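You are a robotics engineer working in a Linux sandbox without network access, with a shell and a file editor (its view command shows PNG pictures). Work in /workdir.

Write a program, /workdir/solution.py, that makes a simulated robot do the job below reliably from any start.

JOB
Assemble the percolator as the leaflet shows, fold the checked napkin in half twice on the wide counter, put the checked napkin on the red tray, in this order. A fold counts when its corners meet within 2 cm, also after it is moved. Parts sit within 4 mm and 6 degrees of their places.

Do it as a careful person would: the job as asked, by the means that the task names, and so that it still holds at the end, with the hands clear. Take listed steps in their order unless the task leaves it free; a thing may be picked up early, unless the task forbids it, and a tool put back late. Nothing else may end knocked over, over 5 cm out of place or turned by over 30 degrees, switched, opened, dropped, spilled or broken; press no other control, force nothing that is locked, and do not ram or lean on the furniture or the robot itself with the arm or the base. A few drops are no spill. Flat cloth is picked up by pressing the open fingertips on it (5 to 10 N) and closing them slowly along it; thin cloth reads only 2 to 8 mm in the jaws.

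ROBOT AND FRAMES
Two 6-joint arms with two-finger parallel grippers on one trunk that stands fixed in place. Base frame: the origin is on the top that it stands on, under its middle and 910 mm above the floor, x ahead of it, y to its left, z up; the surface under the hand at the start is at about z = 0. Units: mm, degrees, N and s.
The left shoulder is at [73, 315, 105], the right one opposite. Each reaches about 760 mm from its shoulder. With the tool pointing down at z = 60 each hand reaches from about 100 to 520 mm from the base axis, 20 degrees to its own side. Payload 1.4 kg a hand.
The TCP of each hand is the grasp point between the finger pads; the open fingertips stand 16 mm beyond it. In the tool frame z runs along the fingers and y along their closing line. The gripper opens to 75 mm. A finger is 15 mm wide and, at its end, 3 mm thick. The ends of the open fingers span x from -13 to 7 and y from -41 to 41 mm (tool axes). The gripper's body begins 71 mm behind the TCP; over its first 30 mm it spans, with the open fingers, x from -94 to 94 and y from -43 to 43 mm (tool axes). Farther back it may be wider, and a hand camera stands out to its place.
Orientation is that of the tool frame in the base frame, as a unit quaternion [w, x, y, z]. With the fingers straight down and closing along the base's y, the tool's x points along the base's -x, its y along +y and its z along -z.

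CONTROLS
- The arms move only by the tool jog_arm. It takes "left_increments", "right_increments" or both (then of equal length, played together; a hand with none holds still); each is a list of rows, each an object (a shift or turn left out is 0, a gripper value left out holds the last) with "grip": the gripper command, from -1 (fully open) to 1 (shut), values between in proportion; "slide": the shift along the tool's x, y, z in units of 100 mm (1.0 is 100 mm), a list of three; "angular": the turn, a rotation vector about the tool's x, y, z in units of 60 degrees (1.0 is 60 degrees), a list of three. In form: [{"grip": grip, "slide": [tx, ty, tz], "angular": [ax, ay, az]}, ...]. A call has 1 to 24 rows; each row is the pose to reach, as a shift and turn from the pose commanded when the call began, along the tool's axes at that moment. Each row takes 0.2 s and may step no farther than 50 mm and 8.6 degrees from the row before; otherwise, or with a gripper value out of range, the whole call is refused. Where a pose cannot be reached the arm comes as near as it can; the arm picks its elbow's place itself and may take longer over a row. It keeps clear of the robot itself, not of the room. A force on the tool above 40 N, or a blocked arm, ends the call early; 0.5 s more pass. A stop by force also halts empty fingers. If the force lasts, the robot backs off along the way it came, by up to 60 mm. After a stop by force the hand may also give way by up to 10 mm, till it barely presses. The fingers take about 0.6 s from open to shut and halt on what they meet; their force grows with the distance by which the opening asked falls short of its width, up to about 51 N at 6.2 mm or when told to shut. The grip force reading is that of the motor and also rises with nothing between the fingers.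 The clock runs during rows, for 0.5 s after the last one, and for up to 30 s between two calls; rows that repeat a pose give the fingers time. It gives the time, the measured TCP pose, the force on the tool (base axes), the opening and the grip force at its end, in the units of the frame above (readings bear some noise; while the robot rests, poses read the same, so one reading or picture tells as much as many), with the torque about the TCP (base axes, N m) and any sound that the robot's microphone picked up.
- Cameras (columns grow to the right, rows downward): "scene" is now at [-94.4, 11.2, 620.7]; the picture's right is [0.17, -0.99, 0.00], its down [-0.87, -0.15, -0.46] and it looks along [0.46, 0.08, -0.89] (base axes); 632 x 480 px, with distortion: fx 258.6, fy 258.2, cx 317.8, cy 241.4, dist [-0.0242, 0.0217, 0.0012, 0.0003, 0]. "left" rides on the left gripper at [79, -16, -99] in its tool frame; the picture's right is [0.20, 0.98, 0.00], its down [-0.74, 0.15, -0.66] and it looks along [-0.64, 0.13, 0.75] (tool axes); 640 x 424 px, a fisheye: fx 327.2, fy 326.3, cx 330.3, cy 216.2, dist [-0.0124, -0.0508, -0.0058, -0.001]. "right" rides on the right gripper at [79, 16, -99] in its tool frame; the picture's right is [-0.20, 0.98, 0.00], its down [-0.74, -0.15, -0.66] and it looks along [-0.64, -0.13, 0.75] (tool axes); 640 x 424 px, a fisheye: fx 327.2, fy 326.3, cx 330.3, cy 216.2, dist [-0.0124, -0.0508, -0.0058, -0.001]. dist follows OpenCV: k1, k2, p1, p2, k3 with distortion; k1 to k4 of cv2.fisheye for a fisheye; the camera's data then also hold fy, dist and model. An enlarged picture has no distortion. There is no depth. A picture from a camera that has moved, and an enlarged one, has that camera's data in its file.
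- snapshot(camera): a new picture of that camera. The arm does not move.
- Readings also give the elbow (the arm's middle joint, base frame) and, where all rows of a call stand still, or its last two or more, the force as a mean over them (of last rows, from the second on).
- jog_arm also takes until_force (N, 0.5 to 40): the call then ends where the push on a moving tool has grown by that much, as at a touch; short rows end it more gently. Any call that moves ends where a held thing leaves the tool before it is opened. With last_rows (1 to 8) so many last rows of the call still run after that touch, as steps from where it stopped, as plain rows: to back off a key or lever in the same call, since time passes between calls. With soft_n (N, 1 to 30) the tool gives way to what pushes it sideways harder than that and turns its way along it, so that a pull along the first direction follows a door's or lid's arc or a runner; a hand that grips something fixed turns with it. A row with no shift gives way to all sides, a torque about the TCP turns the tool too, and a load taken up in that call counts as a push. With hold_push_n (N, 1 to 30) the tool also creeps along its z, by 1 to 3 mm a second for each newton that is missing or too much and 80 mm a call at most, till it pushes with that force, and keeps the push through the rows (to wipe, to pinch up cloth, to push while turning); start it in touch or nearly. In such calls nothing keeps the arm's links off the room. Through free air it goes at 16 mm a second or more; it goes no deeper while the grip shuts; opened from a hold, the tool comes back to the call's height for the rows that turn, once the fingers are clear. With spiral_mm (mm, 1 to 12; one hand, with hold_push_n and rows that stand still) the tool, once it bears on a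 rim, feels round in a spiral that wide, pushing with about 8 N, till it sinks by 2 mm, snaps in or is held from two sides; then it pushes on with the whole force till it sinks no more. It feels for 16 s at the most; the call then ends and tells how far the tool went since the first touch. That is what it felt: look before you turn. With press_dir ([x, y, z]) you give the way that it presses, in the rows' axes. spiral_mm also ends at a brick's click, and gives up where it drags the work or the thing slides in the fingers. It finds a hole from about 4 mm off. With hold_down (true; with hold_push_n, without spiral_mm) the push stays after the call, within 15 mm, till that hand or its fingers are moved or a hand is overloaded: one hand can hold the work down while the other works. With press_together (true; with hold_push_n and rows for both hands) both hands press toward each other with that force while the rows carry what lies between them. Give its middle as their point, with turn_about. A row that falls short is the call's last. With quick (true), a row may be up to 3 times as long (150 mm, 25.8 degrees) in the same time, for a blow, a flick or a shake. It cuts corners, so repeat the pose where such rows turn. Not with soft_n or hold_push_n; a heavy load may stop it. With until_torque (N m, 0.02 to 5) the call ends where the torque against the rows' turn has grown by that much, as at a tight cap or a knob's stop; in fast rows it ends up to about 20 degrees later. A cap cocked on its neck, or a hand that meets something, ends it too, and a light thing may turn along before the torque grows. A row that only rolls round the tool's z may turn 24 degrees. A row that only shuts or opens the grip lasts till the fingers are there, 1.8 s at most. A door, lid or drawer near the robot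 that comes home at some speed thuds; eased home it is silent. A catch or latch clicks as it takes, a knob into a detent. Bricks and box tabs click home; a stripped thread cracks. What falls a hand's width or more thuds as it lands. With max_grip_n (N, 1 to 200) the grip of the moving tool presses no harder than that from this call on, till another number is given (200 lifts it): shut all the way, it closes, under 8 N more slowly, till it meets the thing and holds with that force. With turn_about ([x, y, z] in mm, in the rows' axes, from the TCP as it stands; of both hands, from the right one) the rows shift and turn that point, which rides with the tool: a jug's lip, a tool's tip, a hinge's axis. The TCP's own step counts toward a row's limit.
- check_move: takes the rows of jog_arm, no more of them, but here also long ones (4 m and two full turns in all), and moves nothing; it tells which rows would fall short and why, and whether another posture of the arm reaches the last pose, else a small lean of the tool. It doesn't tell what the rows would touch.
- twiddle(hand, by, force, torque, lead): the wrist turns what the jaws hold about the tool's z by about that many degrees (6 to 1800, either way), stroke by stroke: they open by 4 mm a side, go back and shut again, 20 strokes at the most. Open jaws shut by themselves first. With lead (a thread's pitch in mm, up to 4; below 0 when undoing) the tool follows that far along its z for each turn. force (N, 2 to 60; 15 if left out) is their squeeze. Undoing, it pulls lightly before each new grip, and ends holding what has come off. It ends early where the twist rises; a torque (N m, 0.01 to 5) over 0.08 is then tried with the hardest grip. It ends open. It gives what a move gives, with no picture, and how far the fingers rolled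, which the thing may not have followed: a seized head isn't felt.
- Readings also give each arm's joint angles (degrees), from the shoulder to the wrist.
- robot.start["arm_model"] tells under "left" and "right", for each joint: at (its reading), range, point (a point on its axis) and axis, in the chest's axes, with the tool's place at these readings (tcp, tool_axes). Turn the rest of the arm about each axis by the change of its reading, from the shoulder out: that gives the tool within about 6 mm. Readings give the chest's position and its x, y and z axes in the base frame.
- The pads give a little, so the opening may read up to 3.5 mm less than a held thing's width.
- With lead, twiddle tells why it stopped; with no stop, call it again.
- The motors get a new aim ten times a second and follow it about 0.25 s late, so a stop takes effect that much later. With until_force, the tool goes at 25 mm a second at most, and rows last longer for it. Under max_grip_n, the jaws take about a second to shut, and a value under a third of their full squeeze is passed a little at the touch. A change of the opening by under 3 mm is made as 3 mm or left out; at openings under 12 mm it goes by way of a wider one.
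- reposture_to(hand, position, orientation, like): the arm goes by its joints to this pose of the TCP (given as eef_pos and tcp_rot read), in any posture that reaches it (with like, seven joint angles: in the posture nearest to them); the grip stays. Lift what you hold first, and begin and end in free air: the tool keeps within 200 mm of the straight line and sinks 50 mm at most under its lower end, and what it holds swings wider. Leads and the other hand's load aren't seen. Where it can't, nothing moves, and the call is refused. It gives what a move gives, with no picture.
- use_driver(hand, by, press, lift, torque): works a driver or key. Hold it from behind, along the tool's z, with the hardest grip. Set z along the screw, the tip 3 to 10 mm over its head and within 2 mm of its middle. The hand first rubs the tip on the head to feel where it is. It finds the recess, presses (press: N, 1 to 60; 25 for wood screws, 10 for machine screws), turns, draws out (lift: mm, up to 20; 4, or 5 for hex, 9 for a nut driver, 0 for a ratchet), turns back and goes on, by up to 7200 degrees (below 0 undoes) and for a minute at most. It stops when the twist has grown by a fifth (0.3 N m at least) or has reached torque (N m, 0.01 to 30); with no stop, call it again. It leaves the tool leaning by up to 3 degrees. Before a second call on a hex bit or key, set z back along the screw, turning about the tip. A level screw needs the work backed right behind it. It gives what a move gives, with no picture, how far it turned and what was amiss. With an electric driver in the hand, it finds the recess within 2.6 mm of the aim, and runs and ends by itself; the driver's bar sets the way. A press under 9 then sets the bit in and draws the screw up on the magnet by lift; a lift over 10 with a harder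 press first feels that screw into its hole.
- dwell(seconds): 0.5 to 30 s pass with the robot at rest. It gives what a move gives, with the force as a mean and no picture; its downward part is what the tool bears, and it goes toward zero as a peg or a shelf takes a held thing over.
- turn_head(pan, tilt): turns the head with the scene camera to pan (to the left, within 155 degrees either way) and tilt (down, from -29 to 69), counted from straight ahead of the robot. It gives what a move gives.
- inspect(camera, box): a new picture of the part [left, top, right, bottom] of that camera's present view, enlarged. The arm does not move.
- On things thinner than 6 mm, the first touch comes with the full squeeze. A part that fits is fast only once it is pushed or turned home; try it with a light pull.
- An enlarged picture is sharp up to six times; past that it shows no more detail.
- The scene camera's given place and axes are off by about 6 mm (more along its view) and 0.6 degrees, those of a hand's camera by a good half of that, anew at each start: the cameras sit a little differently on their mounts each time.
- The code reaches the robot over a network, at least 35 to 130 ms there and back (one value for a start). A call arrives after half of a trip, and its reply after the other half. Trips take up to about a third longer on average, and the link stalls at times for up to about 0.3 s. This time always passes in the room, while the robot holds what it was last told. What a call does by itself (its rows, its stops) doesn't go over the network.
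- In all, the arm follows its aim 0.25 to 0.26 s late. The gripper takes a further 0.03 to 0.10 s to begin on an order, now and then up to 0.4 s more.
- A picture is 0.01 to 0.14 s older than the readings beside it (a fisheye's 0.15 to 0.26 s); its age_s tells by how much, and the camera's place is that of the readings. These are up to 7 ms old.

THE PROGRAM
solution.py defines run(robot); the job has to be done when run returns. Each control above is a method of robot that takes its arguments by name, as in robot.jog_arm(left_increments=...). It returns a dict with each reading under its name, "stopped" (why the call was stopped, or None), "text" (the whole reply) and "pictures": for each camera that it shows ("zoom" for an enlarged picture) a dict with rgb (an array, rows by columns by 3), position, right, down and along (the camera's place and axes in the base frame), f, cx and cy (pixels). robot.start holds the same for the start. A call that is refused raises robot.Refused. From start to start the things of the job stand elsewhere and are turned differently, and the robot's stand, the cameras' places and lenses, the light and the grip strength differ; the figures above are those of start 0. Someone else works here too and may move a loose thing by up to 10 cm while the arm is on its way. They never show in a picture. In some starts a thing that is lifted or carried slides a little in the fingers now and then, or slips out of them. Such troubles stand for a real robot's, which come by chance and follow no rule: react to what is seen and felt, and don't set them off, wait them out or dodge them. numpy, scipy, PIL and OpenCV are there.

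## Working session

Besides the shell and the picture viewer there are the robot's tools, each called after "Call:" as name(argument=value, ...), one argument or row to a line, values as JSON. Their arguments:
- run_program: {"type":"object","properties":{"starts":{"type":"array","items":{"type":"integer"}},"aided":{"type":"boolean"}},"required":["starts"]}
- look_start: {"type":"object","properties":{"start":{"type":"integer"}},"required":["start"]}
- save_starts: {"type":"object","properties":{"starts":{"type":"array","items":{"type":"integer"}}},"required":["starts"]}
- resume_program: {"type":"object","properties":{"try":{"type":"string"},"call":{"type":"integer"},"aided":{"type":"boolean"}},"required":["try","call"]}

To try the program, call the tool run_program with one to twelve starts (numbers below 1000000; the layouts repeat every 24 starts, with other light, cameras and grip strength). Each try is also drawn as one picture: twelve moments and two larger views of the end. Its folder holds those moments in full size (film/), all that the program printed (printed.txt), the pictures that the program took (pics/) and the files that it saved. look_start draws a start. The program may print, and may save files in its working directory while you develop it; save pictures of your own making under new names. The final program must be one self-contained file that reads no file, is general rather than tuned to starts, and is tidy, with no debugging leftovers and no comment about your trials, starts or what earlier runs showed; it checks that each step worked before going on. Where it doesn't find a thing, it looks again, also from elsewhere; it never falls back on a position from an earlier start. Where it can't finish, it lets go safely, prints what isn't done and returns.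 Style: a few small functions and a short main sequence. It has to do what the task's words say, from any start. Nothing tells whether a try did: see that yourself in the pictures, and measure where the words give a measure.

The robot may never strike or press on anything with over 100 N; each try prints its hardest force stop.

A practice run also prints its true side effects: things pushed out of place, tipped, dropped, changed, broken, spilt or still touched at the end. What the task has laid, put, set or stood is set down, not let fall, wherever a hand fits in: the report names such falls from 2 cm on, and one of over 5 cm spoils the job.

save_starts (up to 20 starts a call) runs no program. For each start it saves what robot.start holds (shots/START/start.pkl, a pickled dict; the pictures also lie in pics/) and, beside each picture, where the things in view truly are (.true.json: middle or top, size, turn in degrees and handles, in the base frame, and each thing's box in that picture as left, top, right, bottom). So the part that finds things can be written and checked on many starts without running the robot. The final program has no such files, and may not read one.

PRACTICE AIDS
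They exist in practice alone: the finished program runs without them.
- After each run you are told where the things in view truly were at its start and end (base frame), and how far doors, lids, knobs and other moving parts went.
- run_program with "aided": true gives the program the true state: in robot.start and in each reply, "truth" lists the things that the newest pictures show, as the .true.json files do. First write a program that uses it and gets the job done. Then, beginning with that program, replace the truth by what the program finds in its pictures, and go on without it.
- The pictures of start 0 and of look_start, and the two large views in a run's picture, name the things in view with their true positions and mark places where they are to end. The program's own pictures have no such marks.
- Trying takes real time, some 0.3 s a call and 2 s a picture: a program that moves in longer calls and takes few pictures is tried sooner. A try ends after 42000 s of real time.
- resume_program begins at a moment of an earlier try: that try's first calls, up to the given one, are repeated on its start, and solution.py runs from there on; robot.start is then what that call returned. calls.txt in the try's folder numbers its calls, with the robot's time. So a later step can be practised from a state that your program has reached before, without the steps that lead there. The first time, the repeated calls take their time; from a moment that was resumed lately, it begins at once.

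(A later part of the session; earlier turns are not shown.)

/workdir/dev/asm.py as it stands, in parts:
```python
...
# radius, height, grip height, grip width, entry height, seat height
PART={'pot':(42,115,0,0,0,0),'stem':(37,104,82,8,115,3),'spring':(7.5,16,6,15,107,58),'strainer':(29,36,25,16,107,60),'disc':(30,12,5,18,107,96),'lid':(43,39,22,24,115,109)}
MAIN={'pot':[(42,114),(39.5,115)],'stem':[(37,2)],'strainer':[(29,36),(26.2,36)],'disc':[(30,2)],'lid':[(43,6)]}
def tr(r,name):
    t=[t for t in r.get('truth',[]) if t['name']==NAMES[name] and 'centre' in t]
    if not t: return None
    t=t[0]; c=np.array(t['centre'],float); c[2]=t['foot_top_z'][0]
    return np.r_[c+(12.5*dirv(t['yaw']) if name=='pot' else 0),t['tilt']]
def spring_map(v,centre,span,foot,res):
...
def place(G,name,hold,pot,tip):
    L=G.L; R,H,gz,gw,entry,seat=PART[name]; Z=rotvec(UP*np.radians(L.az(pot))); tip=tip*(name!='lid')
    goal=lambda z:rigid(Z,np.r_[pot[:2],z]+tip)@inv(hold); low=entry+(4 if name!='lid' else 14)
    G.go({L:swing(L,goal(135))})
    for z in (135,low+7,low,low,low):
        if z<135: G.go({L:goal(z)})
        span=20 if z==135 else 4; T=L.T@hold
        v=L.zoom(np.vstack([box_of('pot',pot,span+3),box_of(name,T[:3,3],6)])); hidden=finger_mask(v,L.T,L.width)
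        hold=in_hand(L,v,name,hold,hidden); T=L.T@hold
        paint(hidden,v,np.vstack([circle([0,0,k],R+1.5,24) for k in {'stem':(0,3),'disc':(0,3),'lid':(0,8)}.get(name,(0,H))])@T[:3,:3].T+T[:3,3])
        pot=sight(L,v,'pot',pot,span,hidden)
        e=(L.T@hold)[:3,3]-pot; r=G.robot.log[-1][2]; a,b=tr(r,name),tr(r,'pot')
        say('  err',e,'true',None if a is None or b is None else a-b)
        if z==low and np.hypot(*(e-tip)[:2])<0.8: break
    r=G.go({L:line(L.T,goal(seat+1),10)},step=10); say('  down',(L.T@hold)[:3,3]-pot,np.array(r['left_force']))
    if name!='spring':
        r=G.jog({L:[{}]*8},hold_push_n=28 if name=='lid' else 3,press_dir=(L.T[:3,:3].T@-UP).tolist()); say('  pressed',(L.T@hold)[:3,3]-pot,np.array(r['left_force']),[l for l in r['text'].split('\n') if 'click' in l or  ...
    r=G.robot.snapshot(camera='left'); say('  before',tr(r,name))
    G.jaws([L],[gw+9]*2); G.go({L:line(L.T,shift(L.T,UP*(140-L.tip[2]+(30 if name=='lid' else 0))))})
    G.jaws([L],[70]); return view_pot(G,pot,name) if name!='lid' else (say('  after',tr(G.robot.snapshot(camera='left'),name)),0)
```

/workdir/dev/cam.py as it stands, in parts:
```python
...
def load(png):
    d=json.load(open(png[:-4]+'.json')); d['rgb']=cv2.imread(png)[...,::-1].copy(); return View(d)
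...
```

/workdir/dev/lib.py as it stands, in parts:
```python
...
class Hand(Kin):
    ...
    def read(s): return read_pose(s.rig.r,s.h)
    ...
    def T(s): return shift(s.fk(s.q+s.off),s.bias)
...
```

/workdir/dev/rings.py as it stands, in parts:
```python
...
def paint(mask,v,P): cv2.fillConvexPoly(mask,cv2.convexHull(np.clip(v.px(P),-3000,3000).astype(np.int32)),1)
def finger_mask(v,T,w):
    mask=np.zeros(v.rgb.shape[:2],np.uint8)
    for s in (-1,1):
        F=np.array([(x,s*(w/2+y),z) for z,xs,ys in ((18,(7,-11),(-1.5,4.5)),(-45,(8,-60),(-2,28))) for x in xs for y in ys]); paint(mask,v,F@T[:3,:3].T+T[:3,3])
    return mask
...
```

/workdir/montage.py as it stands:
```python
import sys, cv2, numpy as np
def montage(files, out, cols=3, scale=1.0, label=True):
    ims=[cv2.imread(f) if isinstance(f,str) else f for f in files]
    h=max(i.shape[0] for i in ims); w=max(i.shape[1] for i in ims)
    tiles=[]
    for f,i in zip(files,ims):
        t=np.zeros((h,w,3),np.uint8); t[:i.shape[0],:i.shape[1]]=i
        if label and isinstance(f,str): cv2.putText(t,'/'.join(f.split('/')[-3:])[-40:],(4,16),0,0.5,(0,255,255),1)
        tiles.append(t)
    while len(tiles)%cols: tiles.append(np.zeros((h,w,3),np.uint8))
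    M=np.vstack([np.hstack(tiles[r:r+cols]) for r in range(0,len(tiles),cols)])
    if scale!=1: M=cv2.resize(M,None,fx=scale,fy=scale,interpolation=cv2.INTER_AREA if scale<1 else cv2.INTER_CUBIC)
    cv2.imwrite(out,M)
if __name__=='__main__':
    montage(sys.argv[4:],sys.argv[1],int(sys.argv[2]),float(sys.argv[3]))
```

Call:
run_program(
  starts=[4],
  aided=true,
)

```text
start 4: the program ran to its end; ended at 163 s after 156 calls; force stops 0; side effects: none; picture: runs/021_start4/film.png
truly, at the start (base frame, mm): percolator middle [410.0, 139.0, 58.0], turned -155.0 degrees; pump stem middle [406.0, 322.0, 56.0], turned -88.0 degrees; coil spring middle [348.0, 385.0, 12.0], turned -88.0 degrees; coffee strainer middle [408.0, 449.0, 22.0], turned -88.0 degrees; spreader disc middle [276.0, 445.0, 10.0], turned -88.0 degrees; percolator lid middle [288.0, 321.0, 24.0], turned -88.0 degrees; checked napkin middle [375.0, -202.0, 0.0], its own corners [[186.0, -38.0, 1.0], [214.0, -380.0, 1.0], [555.0, -359.0, 1.0], [527.0, -17.0, 1.0]], 100% lying open; wide counter top [400.0, 20.0, 0.0], turned -90.0 degrees; red tray top [344.0, 381.0, 4.0], turned -88.0 degrees; red tray middle [344.0, 381.0, 6.0], turned -88.0 degrees; microwave door middle [481.0, -543.0, 144.0], turned to 0.0 degrees (shut 0.0, open 100.0); orange t-shirt middle [195.0, 744.0, 2.0], its own corners (two of the hem, then the upper outer ends) [[362.0, 975.0, 2.0], [29.0, 975.0, 2.0], [-57.0, 629.0, 3.0], [447.0, 629.0, 3.0]], the middle of its top edge [195.0, 541.0, 2.0], 100% lying open; microwave time dial middle [236.0, -518.0, 149.0], turned to 0.0 degrees (shut 0.0, open 330.0); microwave stop button middle [258.0, -527.0, 47.0], slid to -0.0 (shut 0.0, open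 2.0); microwave start button middle [214.0, -527.0, 47.0], slid to -0.0 (shut 0.0, open 2.0); microwave turntable middle [472.0, -713.0, 49.0], turned to 0.0 degrees (shut 0.0, open 90.0)
truly, at the end (base frame, mm): percolator middle [408.0, 141.0, 58.0], turned -157.0 degrees; coffee strainer middle [398.0, 138.0, 82.0], turned -137.0 degrees; spreader disc middle [398.0, 138.0, 106.0], turned -138.0 degrees; percolator lid middle [400.0, 137.0, 129.0], turned -121.0 degrees; checked napkin middle [375.0, -202.0, 0.0], its own corners [[186.0, -38.0, 1.0], [214.0, -380.0, 1.0], [555.0, -359.0, 1.0], [527.0, -17.0, 1.0]], 100% lying open; wide counter top [400.0, 20.0, 0.0], turned -90.0 degrees; red tray top [344.0, 381.0, 4.0], turned -88.0 degrees; percolator leaflet middle [671.0, 206.0, 133.0], turned -95.0 degrees; red tray middle [344.0, 381.0, 6.0], turned -88.0 degrees; microwave time dial middle [236.0, -518.0, 149.0], turned to 0.0 degrees (shut 0.0, open 330.0); microwave door middle [481.0, -543.0, 144.0], turned to 0.0 degrees (shut 0.0, open 100.0); microwave stop button middle [258.0, -527.0, 47.0], slid to -0.0 (shut 0.0, open 2.0); microwave start button middle [214.0, -527.0, 47.0], slid to -0.0 (shut 0.0, open 2.0)
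truly, parts that move: microwave door turns from 0 (shut) to 100 (open) degrees: 0 at the start, 0 to 0 on the way, 0 at the end; microwave time dial turns from 0 (shut) to 330 (open) degrees: 0 at the start, 0 to 0 on the way, 0 at the end; microwave stop button slides from 0 (shut) to 2 (open) mm: -0 at the start, -0 to -0 on the way, -0 at the end; microwave start button slides from 0 (shut) to 2 (open) mm: -0 at the start, -0 to -0 on the way, -0 at the end; microwave turntable turns from 0 (shut) to 90 (open) degrees: 0 at the start, 0 to 0 on the way, 0 at the end
```

```bash
cd /workdir && cat runs/021_start4/out.txt; tail -5 runs/021_start4/printed.txt
```

```text
pot [410.5 142.1   0. ] 0.82 [398.7 133.7   0.    0. ]
mount left [ 0.4 -2.2 -4.4] 0.11
cal left [-0.1  0.4  4.4 -1.3  2.7  6.1] 0.97 24097
cal left [-0.4  0.4 -0.7 -0.3 -0.1 -0.2] 0.96 25348
 sight pot [-8.   3.3  3. ] 0.75
  after [398.7 133.7   0.    0. ] [398.7 133.7   0.    0. ]
stem [415.6 332.4   4. ] 0.76 [406. 322.   4.   0.]
stem lean 19 roll 0 clear 12
 sight stem [-16.2  -1.6  -1.3] 0.73
 sight stem [ 1.1 -0.8 -1.5] 0.63
 sight stem [-0.5 -1.1  0. ] 0.63
 tip err [-0.8 -0.6 -1.8]
 width 6.6
  held [-0.4  0.2  1.9 -0.   0.6 -0. ] 0.7
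 sight pot [-0.4 -0.6  2.4] 0.71
  err [  3.9   1.6 136.6] true [  5.3   4.3 136.    1. ]
  held [-0.1 -0.1 -0.4  0.3 -0.1  0. ] 0.69
 sight pot [ 0.6 -0.  -0.9] 0.7
  err [ -1.6  -0.1 121.9] true [  1.3   2.3 121.    1. ]
  held [ 0.4  0.1  0.4  0.  -0.   0. ] 0.69
 sight pot [ 0.6 -0.4 -0.8] 0.7
  err [ -1.1   0.1 121.7] true [  1.3   2.3 120.    1. ]
  held [ 0.   0.1 -0.2  0.  -0.   0. ] 0.7
 sight pot [0.5 0.9 0. ] 0.72
  err [ -0.9  -1.4 121.2] true [  1.3   0.3 119.    1. ]
  held [-0.3 -0.   0.4 -0.  -0.1  0. ] 0.7
 sight pot [-0.6  0.5  0.8] 0.71
  err [  0.2  -0.9 119.6] true [  2.3   1.3 118.    1. ]
  down [-0.1  0.2  5.2] [ 1.  -0.9  3.2]
  pressed [0.5 0.  5. ] [0.4 0.2 3.4] [] None
  before [400. 137.   4.   0.]
 sight pot [ 0.7 -2.5 -1.5] 0.7
  after [400. 137.   4.   0.] [398.7 133.7   0.    0. ]
  tip [0.4 1.5 0. ] 0.85 [1.3 3.3 4.  0. ]
spring [360.  396.7   4. ] 0.65 [348. 385.   4.   0.]
spring lean 18 roll 0 clear 12
 sight spring [-15.5  -5.5   0. ] 0.93
 sight spring [ 0.  -0.5  0. ] 0.89
 sight spring [1. 0. 0.] 0.88
 tip err [-0.2  0.8 -1.5]
 width 12.8
 sight pot [-0.4  0.   0.6] 0.73
  err [  4.6   5.3 141.8] true [  5.3   7.3 141.    1. ]
 sight pot [ 0.6 -1.1 -0.2] 0.64
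  err [ -1.5   3.4 114.6] true [ -0.7   5.3 113.    1. ]
 sight pot [-0.1 -0.1 -0.2] 0.64
  err [ -0.2   0.2 112.4] true [  1.3   3.3 111.    0. ]
 sight pot [ 0.1  1.5 -0.4] 0.63
  err [  0.7  -0.6 112.4] true [  2.3   3.3 111.    0. ]
 sight pot [-0.6 -1.1  0.2] 0.62
  err [  0.4   1.  108.9] true [  0.3   3.3 107.    0. ]
  down [-0.1  0.8 63.6] [-0.1  0.5  1.3]
  before [399. 137.  63.   0.]
 sight pot [-1.   3.1  0.6] 0.69
  after [398. 138.  48.   0.] [397.5 136.1   0.    0. ]
  tip [-0.4  1.5  0. ] 0.84 [0.5 2.9 4.  0. ]
strainer [418.1 460.    4. ] 0.82 [408. 449.   4.   0.]
strainer lean 18 roll 0 clear 12
 sight strainer [-15.1  -3.1  -2.4] 0.8
 sight strainer [ 0.4 -0.1  0. ] 0.72
 sight strainer [ 0.7 -0.3 -0.4] 0.72
 tip err [-0.6  1.2 -1.1]
 width 13.4
  held [ 0.1  0.8  0.4  0.9 -0.4 -0. ] 0.69
 sight pot [-0.5  0.1  2.4] 0.71
  err [  2.1   3.  134.6] true [  1.5   4.9 136.    0. ]
  held [ 0.3  0.3 -0.4  0.1 -0.   0. ] 0.66
 sight pot [ 0.3 -1.6  0.4] 0.67
  err [  0.6   3.  115.4] true [  0.5   3.9 117.    1. ]
  held [ 0.4  0.2  0.6 -0.  -0.1 -0. ] 0.67
 sight pot [-0.1 -0.1  0.2] 0.66
  err [ -0.1   1.4 111.4] true [ -0.5   2.9 113.    1. ]
  down [ 0.2  0.9 62.8] [ 2.2 -1.   0. ]
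  pressed [ 1.1  0.8 62.3] [ 1.1 -0.3  3.6] [] None
  before [397. 138.  63.   1.]
 sight pot [ 0.3  0.4 -0.8] 0.69
  after [398. 138.  64.   0.] [397.5 136.1   0.    0. ]
  tip [-0.9  1.2  0. ] 0.87 [0.5 1.9 4.  0. ]
disc [285.  455.1   4. ] 0.78 [276. 445.   4.   0.]
disc lean 18 roll 0 clear 12
 sight disc [-16.7  -6.8  -0.8] 0.71
 sight disc [ 0.4 -0.8  1.5] 0.58
 sight disc [ 1.3 -1.3  0.2] 0.54
 tip err [ 0.6 -0.7 -0.1]
 width 15.5
  held [ 2.5  0.1 -0.6  0.   0.   0. ] 0.58
 sight pot [-0.6 -0.2 -0.8] 0.72
  err [  4.    6.2 135.4] true [  5.5   6.9 135.    1. ]
  held [-1.1 -0.6 -0.2  0.   0.   0. ] 0.61
 sight pot [ 0.2 -0.6 -0.2] 0.65
  err [ -3.1   2.7 115.8] true [ -0.5   2.9 114.    1. ]
  held [-0.3 -0.3  0.   0.   0.   0. ] 0.61
 sight pot [0.1 0.6 0. ] 0.67
  err [ -1.5   0.5 112. ] true [  1.5   0.9 111.    0. ]
  held [ 0.  -0.2  0.2  0.   0.   0. ] 0.62
 sight pot [0.2 0.2 0. ] 0.66
  err [ -1.4   0.1 112.9] true [  1.5   0.9 112.    0. ]
  held [ 0.7  0.6 -0.2  0.   0.   0. ] 0.63
 sight pot [-0.1 -0.4 -0. ] 0.65
  err [ -0.1   0.7 112.4] true [  2.5   0.9 111.    0. ]
  down [ -1.9   0.2 100.6] [ 2.9 -0.8  4.2]
  pressed [ -1.2   0.6 100.2] [ 1.4 -0.9  5.6] [] None
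  before [398. 137. 100.   0.]
 sight pot [-0.1  0.2  0. ] 0.7
  after [398. 137. 100.   0.] [397.5 136.1   0.    0. ]
  tip [ 3.4 -2.6  0. ] 0.4 [0.5 1.9 4.  0. ]
lid [297.4 330.5   4. ] 0.83 [288. 321.   4.   0.]
lid lean 18 roll 0 clear 12
 sight lid [-12.9  -3.3   0. ] 0.84
 sight lid [ 0.4 -1.  -0.2] 0.67
 sight lid [ 2.6 -0.9 -1.1] 0.54
 tip err [-0.4  0.4 -0.8]
 width 22.7
  held [-1.8  0.9  0.2  0.   0.   0. ] 0.58
 sight pot [-0.   0.8  0.9] 0.69
  err [  0.2   2.4 137. ] true [  1.5   3.9 136.    1. ]
  held [ 0.  -0.4  0.   0.   0.   0. ] 0.59
 sight pot [-0.3 -0.2  0.9] 0.69
  err [  0.5   2.1 136.2] true [  1.5   3.9 136.    1. ]
  held [-0.   0.9 -0.2  0.   0.   0. ] 0.6
 sight pot [ 0.8 -0.5 -0.9] 0.64
  err [ -1.    0.3 128.1] true [  0.5   0.9 127.    1. ]
  held [ 0.  -0.1  0.2  0.   0.   0. ] 0.61
 sight pot [ 0.1 -0.1 -0.4] 0.64
  err [ -1.1   0.3 128.5] true [  0.5   0.9 127.    1. ]
  held [0.  0.1 0.9 0.  0.  0. ] 0.58
 sight pot [0.  0.1 0. ] 0.67
  err [  0.6   0.1 129.5] true [  2.5   0.9 126.    1. ]
  down [ -0.   -0.4 112.3] [-2.   1.7 -1.5]
  pressed [  3.4  -0.1 109. ] [-4.5  1.8 17.3] [] None
  before [400. 137. 109.   0.]
  after [400. 137. 109.   0.]
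```

```bash
cd /workdir && python3 - <<'E'
import pickle,numpy as np
lg=pickle.load(open('runs/021_start4/log.pkl','rb'))
for n,kw,r in lg[-8:-3]:
    print(n,{k:v for k,v in kw.items() if 'incr' not in k}); print('\n'.join(l[:200] for l in r['text'].split('\n') if not l.startswith(('right','chest','head','truth','left_joint','left_elbow')))[:700])
print(list(lg[-7][2].keys()))
print([ (i,[l[:100] for l in r.get('text','').split('\n') if 'click' in l.lower() or 'thud' in l.lower() or 'hear' in l.lower()]) for i,(n,kw,r) in enumerate(lg) if any(w in r.get('text','').lower() for w in ('click','thud','hear'))])
for i,(n,kw,r) in enumerate(lg):
    if 'truth' in r:
        t=[t for t in r['truth'] if t['name']=='percolator lid']
        if t: last=t
print(last)
E
D=runs/021_start4;  python3 montage.py pics/m.png 4 0.62 $D/f05* $D/f16*g $D/f17*g $D/f19*g $(ls $D/*_strainer.jpg | tail -1) $(ls $D/*_disc.jpg | tail -1) $(ls $D/*_lid.jpg | tail -1) $(ls $D/*_pot.jpg | tail -1) 2>&1 | tail -1;  ls $D/*.jpg | xargs -n1 basename | tr '\n' ' '
```

```text
inspect {'camera': 'left', 'box': [215, 41, 453, 260]}
2.25 times; it has an f, cx and cy of its own
jog_arm {}
t: 157.0
left_eef_pos: [397.5, 138.9, 146.3]
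left_tcp_rot: [0.165, 0.264, 0.95, -0.016]
left_force: [-2.0, 1.7, -1.5]
left_moment: [-0.02, -0.03, -0.04]
left_width: 22.7
left_gripper_force: 53.2
left joints allow a turn about the tool's z of: [110.0, -120.0]
jog_arm {'hold_push_n': 28, 'press_dir': [0.31723282920924156, -0.003310539026276807, 0.9483419069108231]}
t: 159.2
left_eef_pos: [398.4, 140.4, 142.5]
left_tcp_rot: [0.203, 0.259, 0.944, -0.024]
left_force: [-4.5, 1.8, 17.3]
left_mean force: [-0.55, 0.32, 13.35]
left_moment: [0.02, 0.03, 0.03]
left_width: 22.7
left_gripper_force: 52.8
left joints allow a turn about the tool's z of: [110.0, -130.0]
heard: snap
snapshot {'camera': 'left'}
taken
jog_arm {}
t: 160.4
left_eef_pos: [399.6, 139.0, 140.7]
left_tcp_rot: [0.204, 0.259, 0.944, -0.025]
left_force: [-5.9, 0.7, 15.4]
left_mean force: [-5.69, 1.56, 16.2]
left_moment: [0.16, -0.05, 0.06]
left_width: 32.6
left_gripper_force: 0.0
left joints allow a turn about the tool's z of: [110.0, -130.0]
['stopped', 'text', 't', 'left_eef_pos', 'left_tcp_rot', 'left_force', 'left_moment', 'left_width', 'left_gripper_force', 'left_joint angles', 'left_elbow', 'right_eef_pos', 'right_tcp_rot', 'right_force', 'right_moment', 'right_width', 'right_gripper_force', 'right_joint angles', 'right_elbow', "left joints allow a turn about the tool's z of", 'chest position', 'chest axes', 'head pan, tilt', 'truth']
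[(151, ['heard: snap'])]
[{'name': 'percolator lid', 'centre': [400.0, 137.0, 129.0], 'size': [86.0, 86.0, 39.0], 'yaw': -121.0, 'tilt': 0, 'foot_top_z': [109.0, 148.0]}]
AttributeError: 'NoneType' object has no attribute 'shape'
f01_pot.jpg f02_pot.jpg f03_stem.jpg f04_stem.jpg f05_stem.jpg f06_stem.jpg f07_stem.jpg f08_pot.jpg f09_stem.jpg f10_pot.jpg f11_stem.jpg f12_pot.jpg f13_stem.jpg f14_pot.jpg f15_stem.jpg f16_pot.jpg f17_pot.jpg f18_tip.jpg f19_strainer.jpg f20_lid.jpg f21_disc.jpg f22_pot.jpg f23_pot.jpg f24_pot.jpg f25_pot.jpg f26_pot.jpg f27_pot.jpg f28_tip.jpg f29_strainer.jpg f30_strainer.jpg f31_strainer.jpg f32_strainer.jpg f33_strainer.jpg f34_pot.jpg f35_strainer.jpg f36_pot.jpg f37_strainer.jpg f38_pot.jpg f39_pot.jpg f40_tip.jpg f41_disc.jpg f42_disc.jpg f43_disc.jpg f44_disc.jpg f45_disc.jpg f46_pot.jpg f47_disc.jpg f48_pot.jpg f49_disc.jpg f50_pot.jpg f51_disc.jpg f52_pot.jpg f53_disc.jpg f54_pot.jpg f55_pot.jpg f56_tip.jpg f57_lid.jpg f58_lid.jpg f59_lid.jpg f60_lid.jpg f61_lid.jpg f62_pot.jpg f63_lid.jpg f64_pot.jpg f65_lid.jpg f66_pot.jpg f67_lid.jpg f68_pot.jpg f69_lid.jpg f70_pot.jpg 
```

```bash
cd /workdir && D=runs/021_start4;  python3 montage.py pics/m.png 3 0.75 $D/f16*g $D/f25*g $D/f37*g $D/f38*g $D/f53*g $D/f69*g 
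```

```text
(no output)
```

View /workdir/pics/m.png

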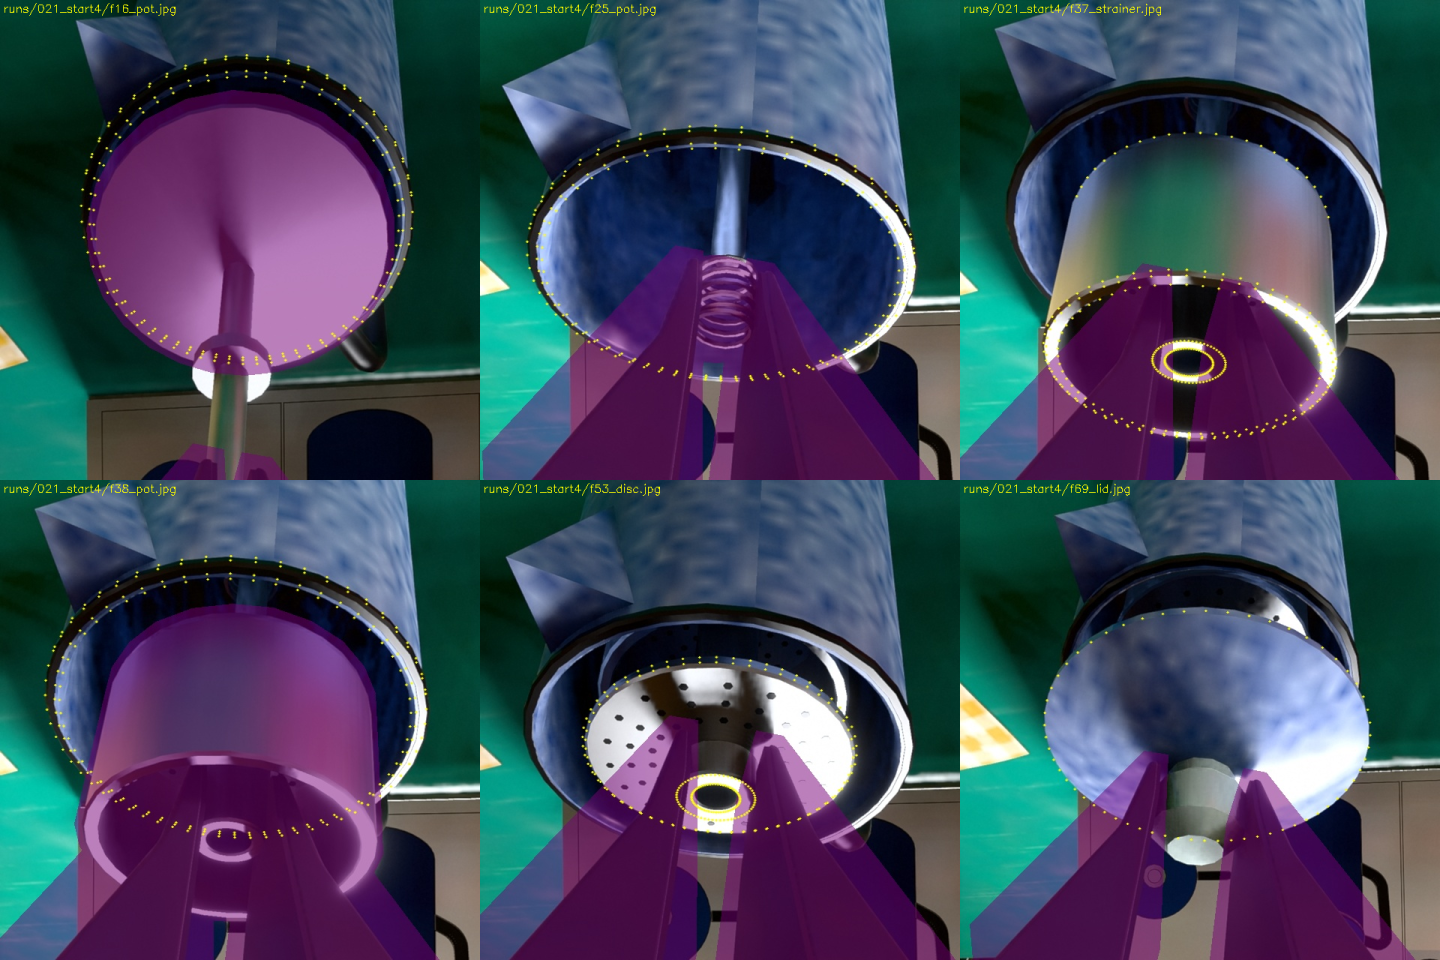

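```bash
cd /workdir
python3 - <<'E'
s=open('dev/rings.py').read()
s=s.replace("""        F=np.array([(x,s*(w/2+y),z) for z,xs,ys in ((18,(7,-11),(-1.5,4.5)),(-45,(8,-60),(-2,28))) for x in xs for y in ys]); paint(mask,v,F@T[:3,:3].T+T[:3,3])""",
"""        F=np.array([(7,-1,17.5),(7,3.5,17.5),(-9,-1,17.5),(-9,3.5,17.5),(8,-1.5,-45),(8,20,-45),(-60,-1.5,-45),(-60,20,-45)]); F[:,1]=s*(F[:,1]+w/2); paint(mask,v,F@T[:3,:3].T+T[:3,3])""")
open('dev/rings.py','w').write(s)
s=open('dev/asm.py').read()
s=s.replace("12.5*dirv","9.5*dirv").replace("(37,104,82,8,115,3)","(37,104,82,8,115,4)").replace("(29,36,25,16,107,60)","(29,36,25,16,107,63)").replace("(30,12,5,18,107,96)","(30,12,5,18,107,99)")
s=s.replace("""[l for l in r['text'].split('\\n') if 'click' in l or 'sound' in l],r.get('sound'))""","'snap' in r['text'])")
s=s.replace("'true',None if a is None or b is None else a-b)","'true',None if a is None or b is None else a-b,L.width)")
open('dev/asm.py','w').write(s)
E
```

```text
(no output)
```

Call:
run_program(
  starts=[0,1,3,10,14,18],
  aided=true,
)

```text
start 0: the program ran to its end; ended at 167 s after 160 calls; force stops 0; side effects: none; picture: runs/022_start0/film.png
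truly, at the start (base frame, mm): percolator middle [365.0, 108.0, 58.0], turned 176.0 degrees; pump stem middle [224.0, 380.0, 56.0], turned 122.0 degrees; coil spring middle [305.0, 354.0, 12.0], turned 122.0 degrees; coffee strainer middle [285.0, 269.0, 22.0], turned 122.0 degrees; spreader disc middle [397.0, 338.0, 10.0], turned 122.0 degrees; percolator lid middle [326.0, 440.0, 24.0], turned 122.0 degrees; checked napkin middle [422.0, -206.0, 0.0], its own corners [[238.0, -36.0, 1.0], [255.0, -379.0, 1.0], [597.0, -368.0, 1.0], [579.0, -26.0, 1.0]], 100% lying open; wide counter top [400.0, 70.0, 0.0], turned -90.0 degrees; red tray top [307.0, 360.0, 4.0], turned 122.0 degrees; red tray middle [307.0, 360.0, 6.0], turned 122.0 degrees; microwave door middle [481.0, -493.0, 144.0], turned to 0.0 degrees (shut 0.0, open 100.0); microwave time dial middle [236.0, -468.0, 149.0], turned to 0.0 degrees (shut 0.0, open 330.0); microwave stop button middle [258.0, -477.0, 47.0], slid to -0.0 (shut 0.0, open 2.0); microwave start button middle [214.0, -477.0, 47.0], slid to -0.0 (shut 0.0, open 2.0); orange t-shirt middle [195.0, 794.0, 2.0], its own corners (two of the hem, then the upper outer ends) [[362.0, 1025.0, 2.0], [29.0, 1025.0, 2.0], [-57.0, 679.0, 3.0], [447.0, 679.0, 3.0]], the middle of its top edge [195.0, 591.0, 2.0], 100% lying open; microwave turntable middle [472.0, -663.0, 49.0], turned to 0.0 degrees (shut 0.0, open 90.0)
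truly, at the end (base frame, mm): percolator middle [365.0, 108.0, 58.0], turned 176.0 degrees; coffee strainer middle [358.0, 107.0, 66.0], turned 81.0 degrees; spreader disc middle [357.0, 107.0, 90.0], turned 82.0 degrees; percolator lid middle [355.0, 109.0, 129.0], turned 61.0 degrees; checked napkin middle [422.0, -206.0, 0.0], its own corners [[238.0, -36.0, 1.0], [255.0, -379.0, 1.0], [597.0, -368.0, 1.0], [579.0, -26.0, 1.0]], 100% lying open; wide counter top [400.0, 70.0, 0.0], turned -90.0 degrees; red tray top [307.0, 360.0, 4.0], turned 122.0 degrees; red tray middle [307.0, 360.0, 6.0], turned 122.0 degrees; microwave time dial middle [236.0, -468.0, 149.0], turned to 0.0 degrees (shut 0.0, open 330.0); microwave door middle [481.0, -493.0, 144.0], turned to 0.0 degrees (shut 0.0, open 100.0); percolator leaflet middle [697.0, 156.0, 133.0], turned -90.0 degrees; microwave stop button middle [258.0, -477.0, 47.0], slid to -0.0 (shut 0.0, open 2.0); microwave start button middle [214.0, -477.0, 47.0], slid to -0.0 (shut 0.0, open 2.0); glass dish middle [425.0, -678.0, 296.0], turned 180.0 degrees
truly, parts that move: microwave door turns from 0 (shut) to 100 (open) degrees: 0 at the start, 0 to 0 on the way, 0 at the end; microwave time dial turns from 0 (shut) to 330 (open) degrees: 0 at the start, 0 to 0 on the way, 0 at the end; microwave stop button slides from 0 (shut) to 2 (open) mm: -0 at the start, -0 to -0 on the way, -0 at the end; microwave start button slides from 0 (shut) to 2 (open) mm: -0 at the start, -0 to -0 on the way, -0 at the end; microwave turntable turns from 0 (shut) to 90 (open) degrees: 0 at the start, 0 to 0 on the way, 0 at the end

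start 1: the program ran to its end; ended at 162 s after 153 calls; force stops 0; side effects: none; picture: runs/022_start1/film.png
truly, at the start (base frame, mm): percolator middle [271.0, 50.0, 58.0], turned -2.0 degrees; pump stem middle [380.0, 369.0, 56.0], turned 3.0 degrees; coil spring middle [319.0, 310.0, 12.0], turned 3.0 degrees; coffee strainer middle [254.0, 368.0, 22.0], turned 3.0 degrees; spreader disc middle [261.0, 237.0, 10.0], turned 3.0 degrees; percolator lid middle [385.0, 251.0, 24.0], turned 3.0 degrees; checked napkin middle [390.0, -229.0, 0.0], its own corners [[187.0, -82.0, 1.0], [245.0, -421.0, 1.0], [583.0, -370.0, 1.0], [525.0, -31.0, 1.0]], 100% lying open; wide counter top [400.0, 20.0, 0.0], turned -90.0 degrees; red tray top [324.0, 306.0, 4.0], turned 3.0 degrees; red tray middle [324.0, 306.0, 6.0], turned 3.0 degrees; microwave door middle [481.0, -543.0, 144.0], turned to 0.0 degrees (shut 0.0, open 100.0); microwave time dial middle [236.0, -518.0, 149.0], turned to 0.0 degrees (shut 0.0, open 330.0); microwave stop button middle [258.0, -527.0, 47.0], slid to -0.0 (shut 0.0, open 2.0); microwave start button middle [214.0, -527.0, 47.0], slid to -0.0 (shut 0.0, open 2.0); percolator leaflet middle [699.0, 154.0, 133.0], turned -96.0 degrees; splint basket middle [630.0, 630.0, 43.0], turned -180.0 degrees
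truly, at the end (base frame, mm): percolator middle [274.0, 48.0, 58.0], turned -3.0 degrees; coffee strainer middle [285.0, 48.0, 82.0], turned -93.0 degrees; spreader disc middle [285.0, 48.0, 106.0], turned -34.0 degrees; percolator lid middle [283.0, 48.0, 129.0], turned -39.0 degrees; checked napkin middle [390.0, -229.0, 0.0], its own corners [[187.0, -82.0, 1.0], [245.0, -421.0, 1.0], [583.0, -370.0, 1.0], [525.0, -31.0, 1.0]], 100% lying open; red tray top [324.0, 306.0, 4.0], turned 3.0 degrees; red tray middle [324.0, 306.0, 6.0], turned 3.0 degrees; microwave time dial middle [236.0, -518.0, 149.0], turned to 0.0 degrees (shut 0.0, open 330.0); microwave door middle [481.0, -543.0, 144.0], turned to 0.0 degrees (shut 0.0, open 100.0); microwave stop button middle [258.0, -527.0, 47.0], slid to -0.0 (shut 0.0, open 2.0); microwave start button middle [214.0, -527.0, 47.0], slid to -0.0 (shut 0.0, open 2.0); percolator leaflet middle [699.0, 154.0, 133.0], turned -96.0 degrees; glass dish middle [425.0, -728.0, 296.0], turned 180.0 degrees
truly, parts that move: microwave door turns from 0 (shut) to 100 (open) degrees: 0 at the start, 0 to 0 on the way, 0 at the end; microwave time dial turns from 0 (shut) to 330 (open) degrees: 0 at the start, 0 to 0 on the way, 0 at the end; microwave stop button slides from 0 (shut) to 2 (open) mm: -0 at the start, -0 to -0 on the way, -0 at the end; microwave start button slides from 0 (shut) to 2 (open) mm: -0 at the start, -0 to -0 on the way, -0 at the end; microwave turntable turns from 0 (shut) to 90 (open) degrees: 0 at the start, 0 to 0 on the way, 0 at the end

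start 3: the program ran to its end; ended at 174 s after 150 calls; force stops 0; side effects: none; picture: runs/022_start3/film.png
truly, at the start (base frame, mm): percolator middle [441.0, 120.0, 58.0], turned -131.0 degrees; pump stem middle [281.0, 349.0, 56.0], turned -178.0 degrees; coil spring middle [343.0, 408.0, 12.0], turned -178.0 degrees; coffee strainer middle [407.0, 349.0, 22.0], turned -178.0 degrees; spreader disc middle [402.0, 480.0, 10.0], turned -178.0 degrees; percolator lid middle [278.0, 467.0, 24.0], turned -178.0 degrees; checked napkin middle [392.0, -166.0, 0.0], its own corners [[164.0, -63.0, 1.0], [288.0, -384.0, 1.0], [609.0, -266.0, 1.0], [486.0, 54.0, 1.0]], 100% lying open; wide counter top [400.0, 70.0, 0.0], turned -90.0 degrees; red tray top [339.0, 412.0, 4.0], turned -178.0 degrees; red tray middle [339.0, 412.0, 6.0], turned -178.0 degrees; microwave door middle [481.0, -493.0, 144.0], turned to 0.0 degrees (shut 0.0, open 100.0); microwave time dial middle [236.0, -468.0, 149.0], turned to 0.0 degrees (shut 0.0, open 330.0); microwave stop button middle [258.0, -477.0, 47.0], slid to -0.0 (shut 0.0, open 2.0); microwave start button middle [214.0, -477.0, 47.0], slid to -0.0 (shut 0.0, open 2.0); orange t-shirt middle [195.0, 794.0, 2.0], its own corners (two of the hem, then the upper outer ends) [[362.0, 1025.0, 2.0], [29.0, 1025.0, 2.0], [-57.0, 679.0, 3.0], [447.0, 679.0, 3.0]], the middle of its top edge [195.0, 591.0, 2.0], 100% lying open; microwave turntable middle [472.0, -663.0, 49.0], turned to 0.0 degrees (shut 0.0, open 90.0)
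truly, at the end (base frame, mm): percolator middle [441.0, 121.0, 58.0], turned -132.0 degrees; coffee strainer middle [437.0, 114.0, 82.0], turned 149.0 degrees; spreader disc middle [436.0, 115.0, 106.0], turned 130.0 degrees; percolator lid middle [435.0, 114.0, 129.0], turned 121.0 degrees; checked napkin middle [392.0, -166.0, 0.0], its own corners [[164.0, -63.0, 1.0], [288.0, -384.0, 1.0], [609.0, -266.0, 1.0], [486.0, 54.0, 1.0]], 100% lying open; wide counter top [400.0, 70.0, 0.0], turned -90.0 degrees; microwave time dial middle [236.0, -468.0, 149.0], turned to 0.0 degrees (shut 0.0, open 330.0); percolator leaflet middle [712.0, 255.0, 133.0], turned -98.0 degrees; red tray middle [339.0, 412.0, 6.0], turned -178.0 degrees; microwave door middle [481.0, -493.0, 144.0], turned to 0.0 degrees (shut 0.0, open 100.0); microwave stop button middle [258.0, -477.0, 47.0], slid to -0.0 (shut 0.0, open 2.0); microwave start button middle [214.0, -477.0, 47.0], slid to -0.0 (shut 0.0, open 2.0); glass dish middle [425.0, -678.0, 296.0], turned 180.0 degrees
truly, parts that move: microwave door turns from 0 (shut) to 100 (open) degrees: 0 at the start, 0 to 0 on the way, 0 at the end; microwave time dial turns from 0 (shut) to 330 (open) degrees: 0 at the start, 0 to 0 on the way, 0 at the end; microwave stop button slides from 0 (shut) to 2 (open) mm: -0 at the start, -0 to -0 on the way, -0 at the end; microwave start button slides from 0 (shut) to 2 (open) mm: -0 at the start, -0 to -0 on the way, -0 at the end; microwave turntable turns from 0 (shut) to 90 (open) degrees: 0 at the start, 0 to 0 on the way, 0 at the end

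start 10: the program ran to its end; ended at 173 s after 149 calls; force stops 1, the hardest at 40 N; side effects: none; picture: runs/022_start10/film.png
truly, at the start (base frame, mm): percolator middle [355.0, 202.0, 58.0], turned 6.0 degrees; pump stem middle [195.0, 376.0, 56.0], turned 176.0 degrees; coil spring middle [263.0, 428.0, 12.0], turned 176.0 degrees; coffee strainer middle [320.0, 362.0, 22.0], turned 176.0 degrees; spreader disc middle [329.0, 494.0, 10.0], turned 176.0 degrees; percolator lid middle [205.0, 494.0, 24.0], turned 176.0 degrees; checked napkin middle [373.0, -142.0, 0.0], its own corners [[209.0, 47.0, 1.0], [188.0, -295.0, 1.0], [529.0, -323.0, 1.0], [550.0, 19.0, 1.0]], 100% lying open; wide counter top [400.0, 120.0, 0.0], turned -90.0 degrees; red tray top [259.0, 432.0, 4.0], turned 176.0 degrees; microwave door middle [481.0, -443.0, 144.0], turned to 0.0 degrees (shut 0.0, open 100.0); microwave stop button middle [258.0, -427.0, 47.0], slid to -0.0 (shut 0.0, open 2.0); red tray middle [259.0, 432.0, 6.0], turned 176.0 degrees; microwave start button middle [214.0, -427.0, 47.0], slid to -0.0 (shut 0.0, open 2.0); orange t-shirt middle [195.0, 844.0, 2.0], its own corners (two of the hem, then the upper outer ends) [[362.0, 1075.0, 2.0], [29.0, 1075.0, 2.0], [-57.0, 729.0, 3.0], [447.0, 729.0, 3.0]], the middle of its top edge [195.0, 641.0, 2.0], 100% lying open; microwave turntable middle [472.0, -614.0, 49.0], turned to 0.0 degrees (shut 0.0, open 90.0); toaster cancel button middle [-10.0, -445.0, 38.0], slid to -0.0 (shut 0.0, open 2.0)
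truly, at the end (base frame, mm): percolator middle [353.0, 205.0, 58.0], turned 5.0 degrees; spreader disc middle [363.0, 204.0, 90.0], turned 125.0 degrees; percolator lid middle [363.0, 205.0, 129.0], turned 106.0 degrees; checked napkin middle [373.0, -142.0, 0.0], its own corners [[209.0, 47.0, 1.0], [188.0, -295.0, 1.0], [529.0, -323.0, 1.0], [550.0, 19.0, 1.0]], 100% lying open; wide counter top [400.0, 120.0, 0.0], turned -90.0 degrees; red tray top [259.0, 432.0, 4.0], turned 176.0 degrees; microwave time dial middle [236.0, -418.0, 149.0], turned to 0.0 degrees (shut 0.0, open 330.0); red tray middle [259.0, 432.0, 6.0], turned 176.0 degrees; percolator leaflet middle [642.0, 329.0, 133.0], turned -98.0 degrees; microwave door middle [481.0, -443.0, 144.0], turned to 0.0 degrees (shut 0.0, open 100.0); glass dish middle [425.0, -628.0, 296.0], turned 180.0 degrees; microwave stop button middle [258.0, -427.0, 47.0], slid to -0.0 (shut 0.0, open 2.0); microwave start button middle [214.0, -427.0, 47.0], slid to -0.0 (shut 0.0, open 2.0)
truly, parts that move: microwave door turns from 0 (shut) to 100 (open) degrees: 0 at the start, 0 to 0 on the way, 0 at the end; microwave stop button slides from 0 (shut) to 2 (open) mm: -0 at the start, -0 to -0 on the way, -0 at the end; microwave start button slides from 0 (shut) to 2 (open) mm: -0 at the start, -0 to -0 on the way, -0 at the end; microwave turntable turns from 0 (shut) to 90 (open) degrees: 0 at the start, 0 to 0 on the way, 0 at the end; toaster cancel button slides from 0 (shut) to 2 (open) mm: -0 at the start, -0 to -0 on the way, -0 at the end; microwave time dial turns from 0 (shut) to 330 (open) degrees: 0 at the start, 0 to 0 on the way, 0 at the end

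start 14: the program ran to its end; ended at 165 s after 142 calls; force stops 0; side effects: none; picture: runs/022_start14/film.png
truly, at the start (base frame, mm): percolator middle [438.0, 12.0, 58.0], turned 94.0 degrees; pump stem middle [498.0, 330.0, 56.0], turned 14.0 degrees; coil spring middle [449.0, 260.0, 12.0], turned 14.0 degrees; coffee strainer middle [374.0, 305.0, 22.0], turned 14.0 degrees; spreader disc middle [406.0, 177.0, 10.0], turned 14.0 degrees; percolator lid middle [524.0, 215.0, 24.0], turned 14.0 degrees; checked napkin middle [421.0, -301.0, 0.0], its own corners [[258.0, -111.0, 1.0], [235.0, -453.0, 1.0], [575.0, -483.0, 1.0], [599.0, -141.0, 1.0]], 100% lying open; wide counter top [400.0, -30.0, 0.0], turned -90.0 degrees; red tray top [454.0, 257.0, 4.0], turned 14.0 degrees; red tray middle [454.0, 257.0, 6.0], turned 14.0 degrees; microwave door middle [481.0, -593.0, 144.0], turned to 0.0 degrees (shut 0.0, open 100.0); microwave time dial middle [236.0, -568.0, 149.0], turned to 0.0 degrees (shut 0.0, open 330.0); microwave stop button middle [258.0, -577.0, 47.0], slid to -0.0 (shut 0.0, open 2.0); microwave start button middle [214.0, -577.0, 47.0], slid to -0.0 (shut 0.0, open 2.0); splint basket middle [630.0, 580.0, 43.0], turned -180.0 degrees; percolator leaflet middle [737.0, -13.0, 133.0], turned -90.0 degrees
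truly, at the end (base frame, mm): percolator middle [438.0, 12.0, 58.0], turned 94.0 degrees; coffee strainer middle [438.0, 19.0, 82.0], turned -20.0 degrees; spreader disc middle [438.0, 19.0, 106.0], turned -3.0 degrees; percolator lid middle [437.0, 21.0, 129.0], turned -12.0 degrees; checked napkin middle [421.0, -301.0, 0.0], its own corners [[258.0, -111.0, 1.0], [235.0, -453.0, 1.0], [575.0, -483.0, 1.0], [599.0, -141.0, 1.0]], 100% lying open; wide counter top [400.0, -30.0, 0.0], turned -90.0 degrees; red tray top [454.0, 257.0, 4.0], turned 14.0 degrees; red tray middle [454.0, 257.0, 6.0], turned 14.0 degrees; percolator leaflet middle [737.0, -13.0, 133.0], turned -90.0 degrees; microwave time dial middle [236.0, -568.0, 149.0], turned to 0.0 degrees (shut 0.0, open 330.0); microwave door middle [481.0, -593.0, 144.0], turned to 0.0 degrees (shut 0.0, open 100.0); microwave stop button middle [258.0, -577.0, 47.0], slid to -0.0 (shut 0.0, open 2.0); microwave start button middle [214.0, -577.0, 47.0], slid to -0.0 (shut 0.0, open 2.0)
truly, parts that move: microwave door turns from 0 (shut) to 100 (open) degrees: 0 at the start, 0 to 0 on the way, 0 at the end; microwave time dial turns from 0 (shut) to 330 (open) degrees: 0 at the start, 0 to 0 on the way, 0 at the end; microwave stop button slides from 0 (shut) to 2 (open) mm: -0 at the start, -0 to -0 on the way, -0 at the end; microwave start button slides from 0 (shut) to 2 (open) mm: -0 at the start, -0 to -0 on the way, -0 at the end

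start 18: the program crashed; ended at 14 s after 12 calls; force stops 0; side effects: none; picture: runs/022_start18/film.png
truly, at the start (base frame, mm): percolator middle [439.0, 66.0, 58.0], turned 9.0 degrees; pump stem middle [260.0, 223.0, 56.0], turned -161.0 degrees; coil spring middle [303.0, 296.0, 12.0], turned -161.0 degrees; coffee strainer middle [381.0, 257.0, 22.0], turned -161.0 degrees; spreader disc middle [339.0, 382.0, 10.0], turned -161.0 degrees; percolator lid middle [224.0, 335.0, 24.0], turned -161.0 degrees; checked napkin middle [376.0, -256.0, 0.0], its own corners [[175.0, -107.0, 1.0], [229.0, -446.0, 1.0], [568.0, -398.0, 1.0], [513.0, -60.0, 1.0]], 100% lying open; wide counter top [400.0, 20.0, 0.0], turned -90.0 degrees; red tray top [297.0, 299.0, 4.0], turned -161.0 degrees; red tray middle [297.0, 299.0, 6.0], turned -161.0 degrees; microwave door middle [481.0, -543.0, 144.0], turned to 0.0 degrees (shut 0.0, open 100.0); microwave time dial middle [236.0, -518.0, 149.0], turned to 0.0 degrees (shut 0.0, open 330.0); microwave stop button middle [258.0, -527.0, 47.0], slid to -0.0 (shut 0.0, open 2.0); percolator leaflet middle [680.0, 210.0, 133.0], turned -99.0 degrees; microwave start button middle [214.0, -527.0, 47.0], slid to -0.0 (shut 0.0, open 2.0); splint basket middle [630.0, 630.0, 43.0], turned -180.0 degrees
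truly, at the end (base frame, mm): percolator middle [453.0, 12.0, 58.0], turned 11.0 degrees; pump stem middle [260.0, 223.0, 56.0], turned -161.0 degrees; coil spring middle [303.0, 296.0, 12.0], turned -161.0 degrees; coffee strainer middle [381.0, 257.0, 22.0], turned -161.0 degrees; percolator lid middle [224.0, 335.0, 24.0], turned -161.0 degrees; checked napkin middle [376.0, -256.0, 0.0], its own corners [[175.0, -107.0, 1.0], [229.0, -446.0, 1.0], [568.0, -398.0, 1.0], [513.0, -60.0, 1.0]], 100% lying open; wide counter top [400.0, 20.0, 0.0], turned -90.0 degrees; red tray top [297.0, 299.0, 4.0], turned -161.0 degrees; percolator leaflet middle [680.0, 210.0, 133.0], turned -99.0 degrees; red tray middle [297.0, 299.0, 6.0], turned -161.0 degrees; microwave time dial middle [236.0, -518.0, 149.0], turned to 0.0 degrees (shut 0.0, open 330.0); microwave door middle [481.0, -543.0, 144.0], turned to 0.0 degrees (shut 0.0, open 100.0); microwave stop button middle [258.0, -527.0, 47.0], slid to -0.0 (shut 0.0, open 2.0); microwave start button middle [214.0, -527.0, 47.0], slid to -0.0 (shut 0.0, open 2.0); glass dish middle [425.0, -728.0, 296.0], turned 180.0 degrees
truly, parts that move: microwave door turns from 0 (shut) to 100 (open) degrees: 0 at the start, 0 to 0 on the way, 0 at the end; microwave time dial turns from 0 (shut) to 330 (open) degrees: 0 at the start, 0 to 0 on the way, 0 at the end; microwave stop button slides from 0 (shut) to 2 (open) mm: -0 at the start, -0 to -0 on the way, -0 at the end; microwave start button slides from 0 (shut) to 2 (open) mm: -0 at the start, -0 to -0 on the way, -0 at the end; microwave turntable turns from 0 (shut) to 90 (open) degrees: 0 at the start, 0 to 0 on the way, 0 at the end
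Traceback (most recent call last):
  File "solution.py", line 17, in run
    hold=pick(G,name,pot)
  File "/workdir/dev/asm.py", line 62, in pick
    L=G.L; R,H,gz,gw,entry,seat=PART[name]; over=np.r_[pot[:2],127+gz]; p=scene_find(G,name)
                                                       ~~~^^^^
TypeError: 'NoneType' object is not subscriptable
```

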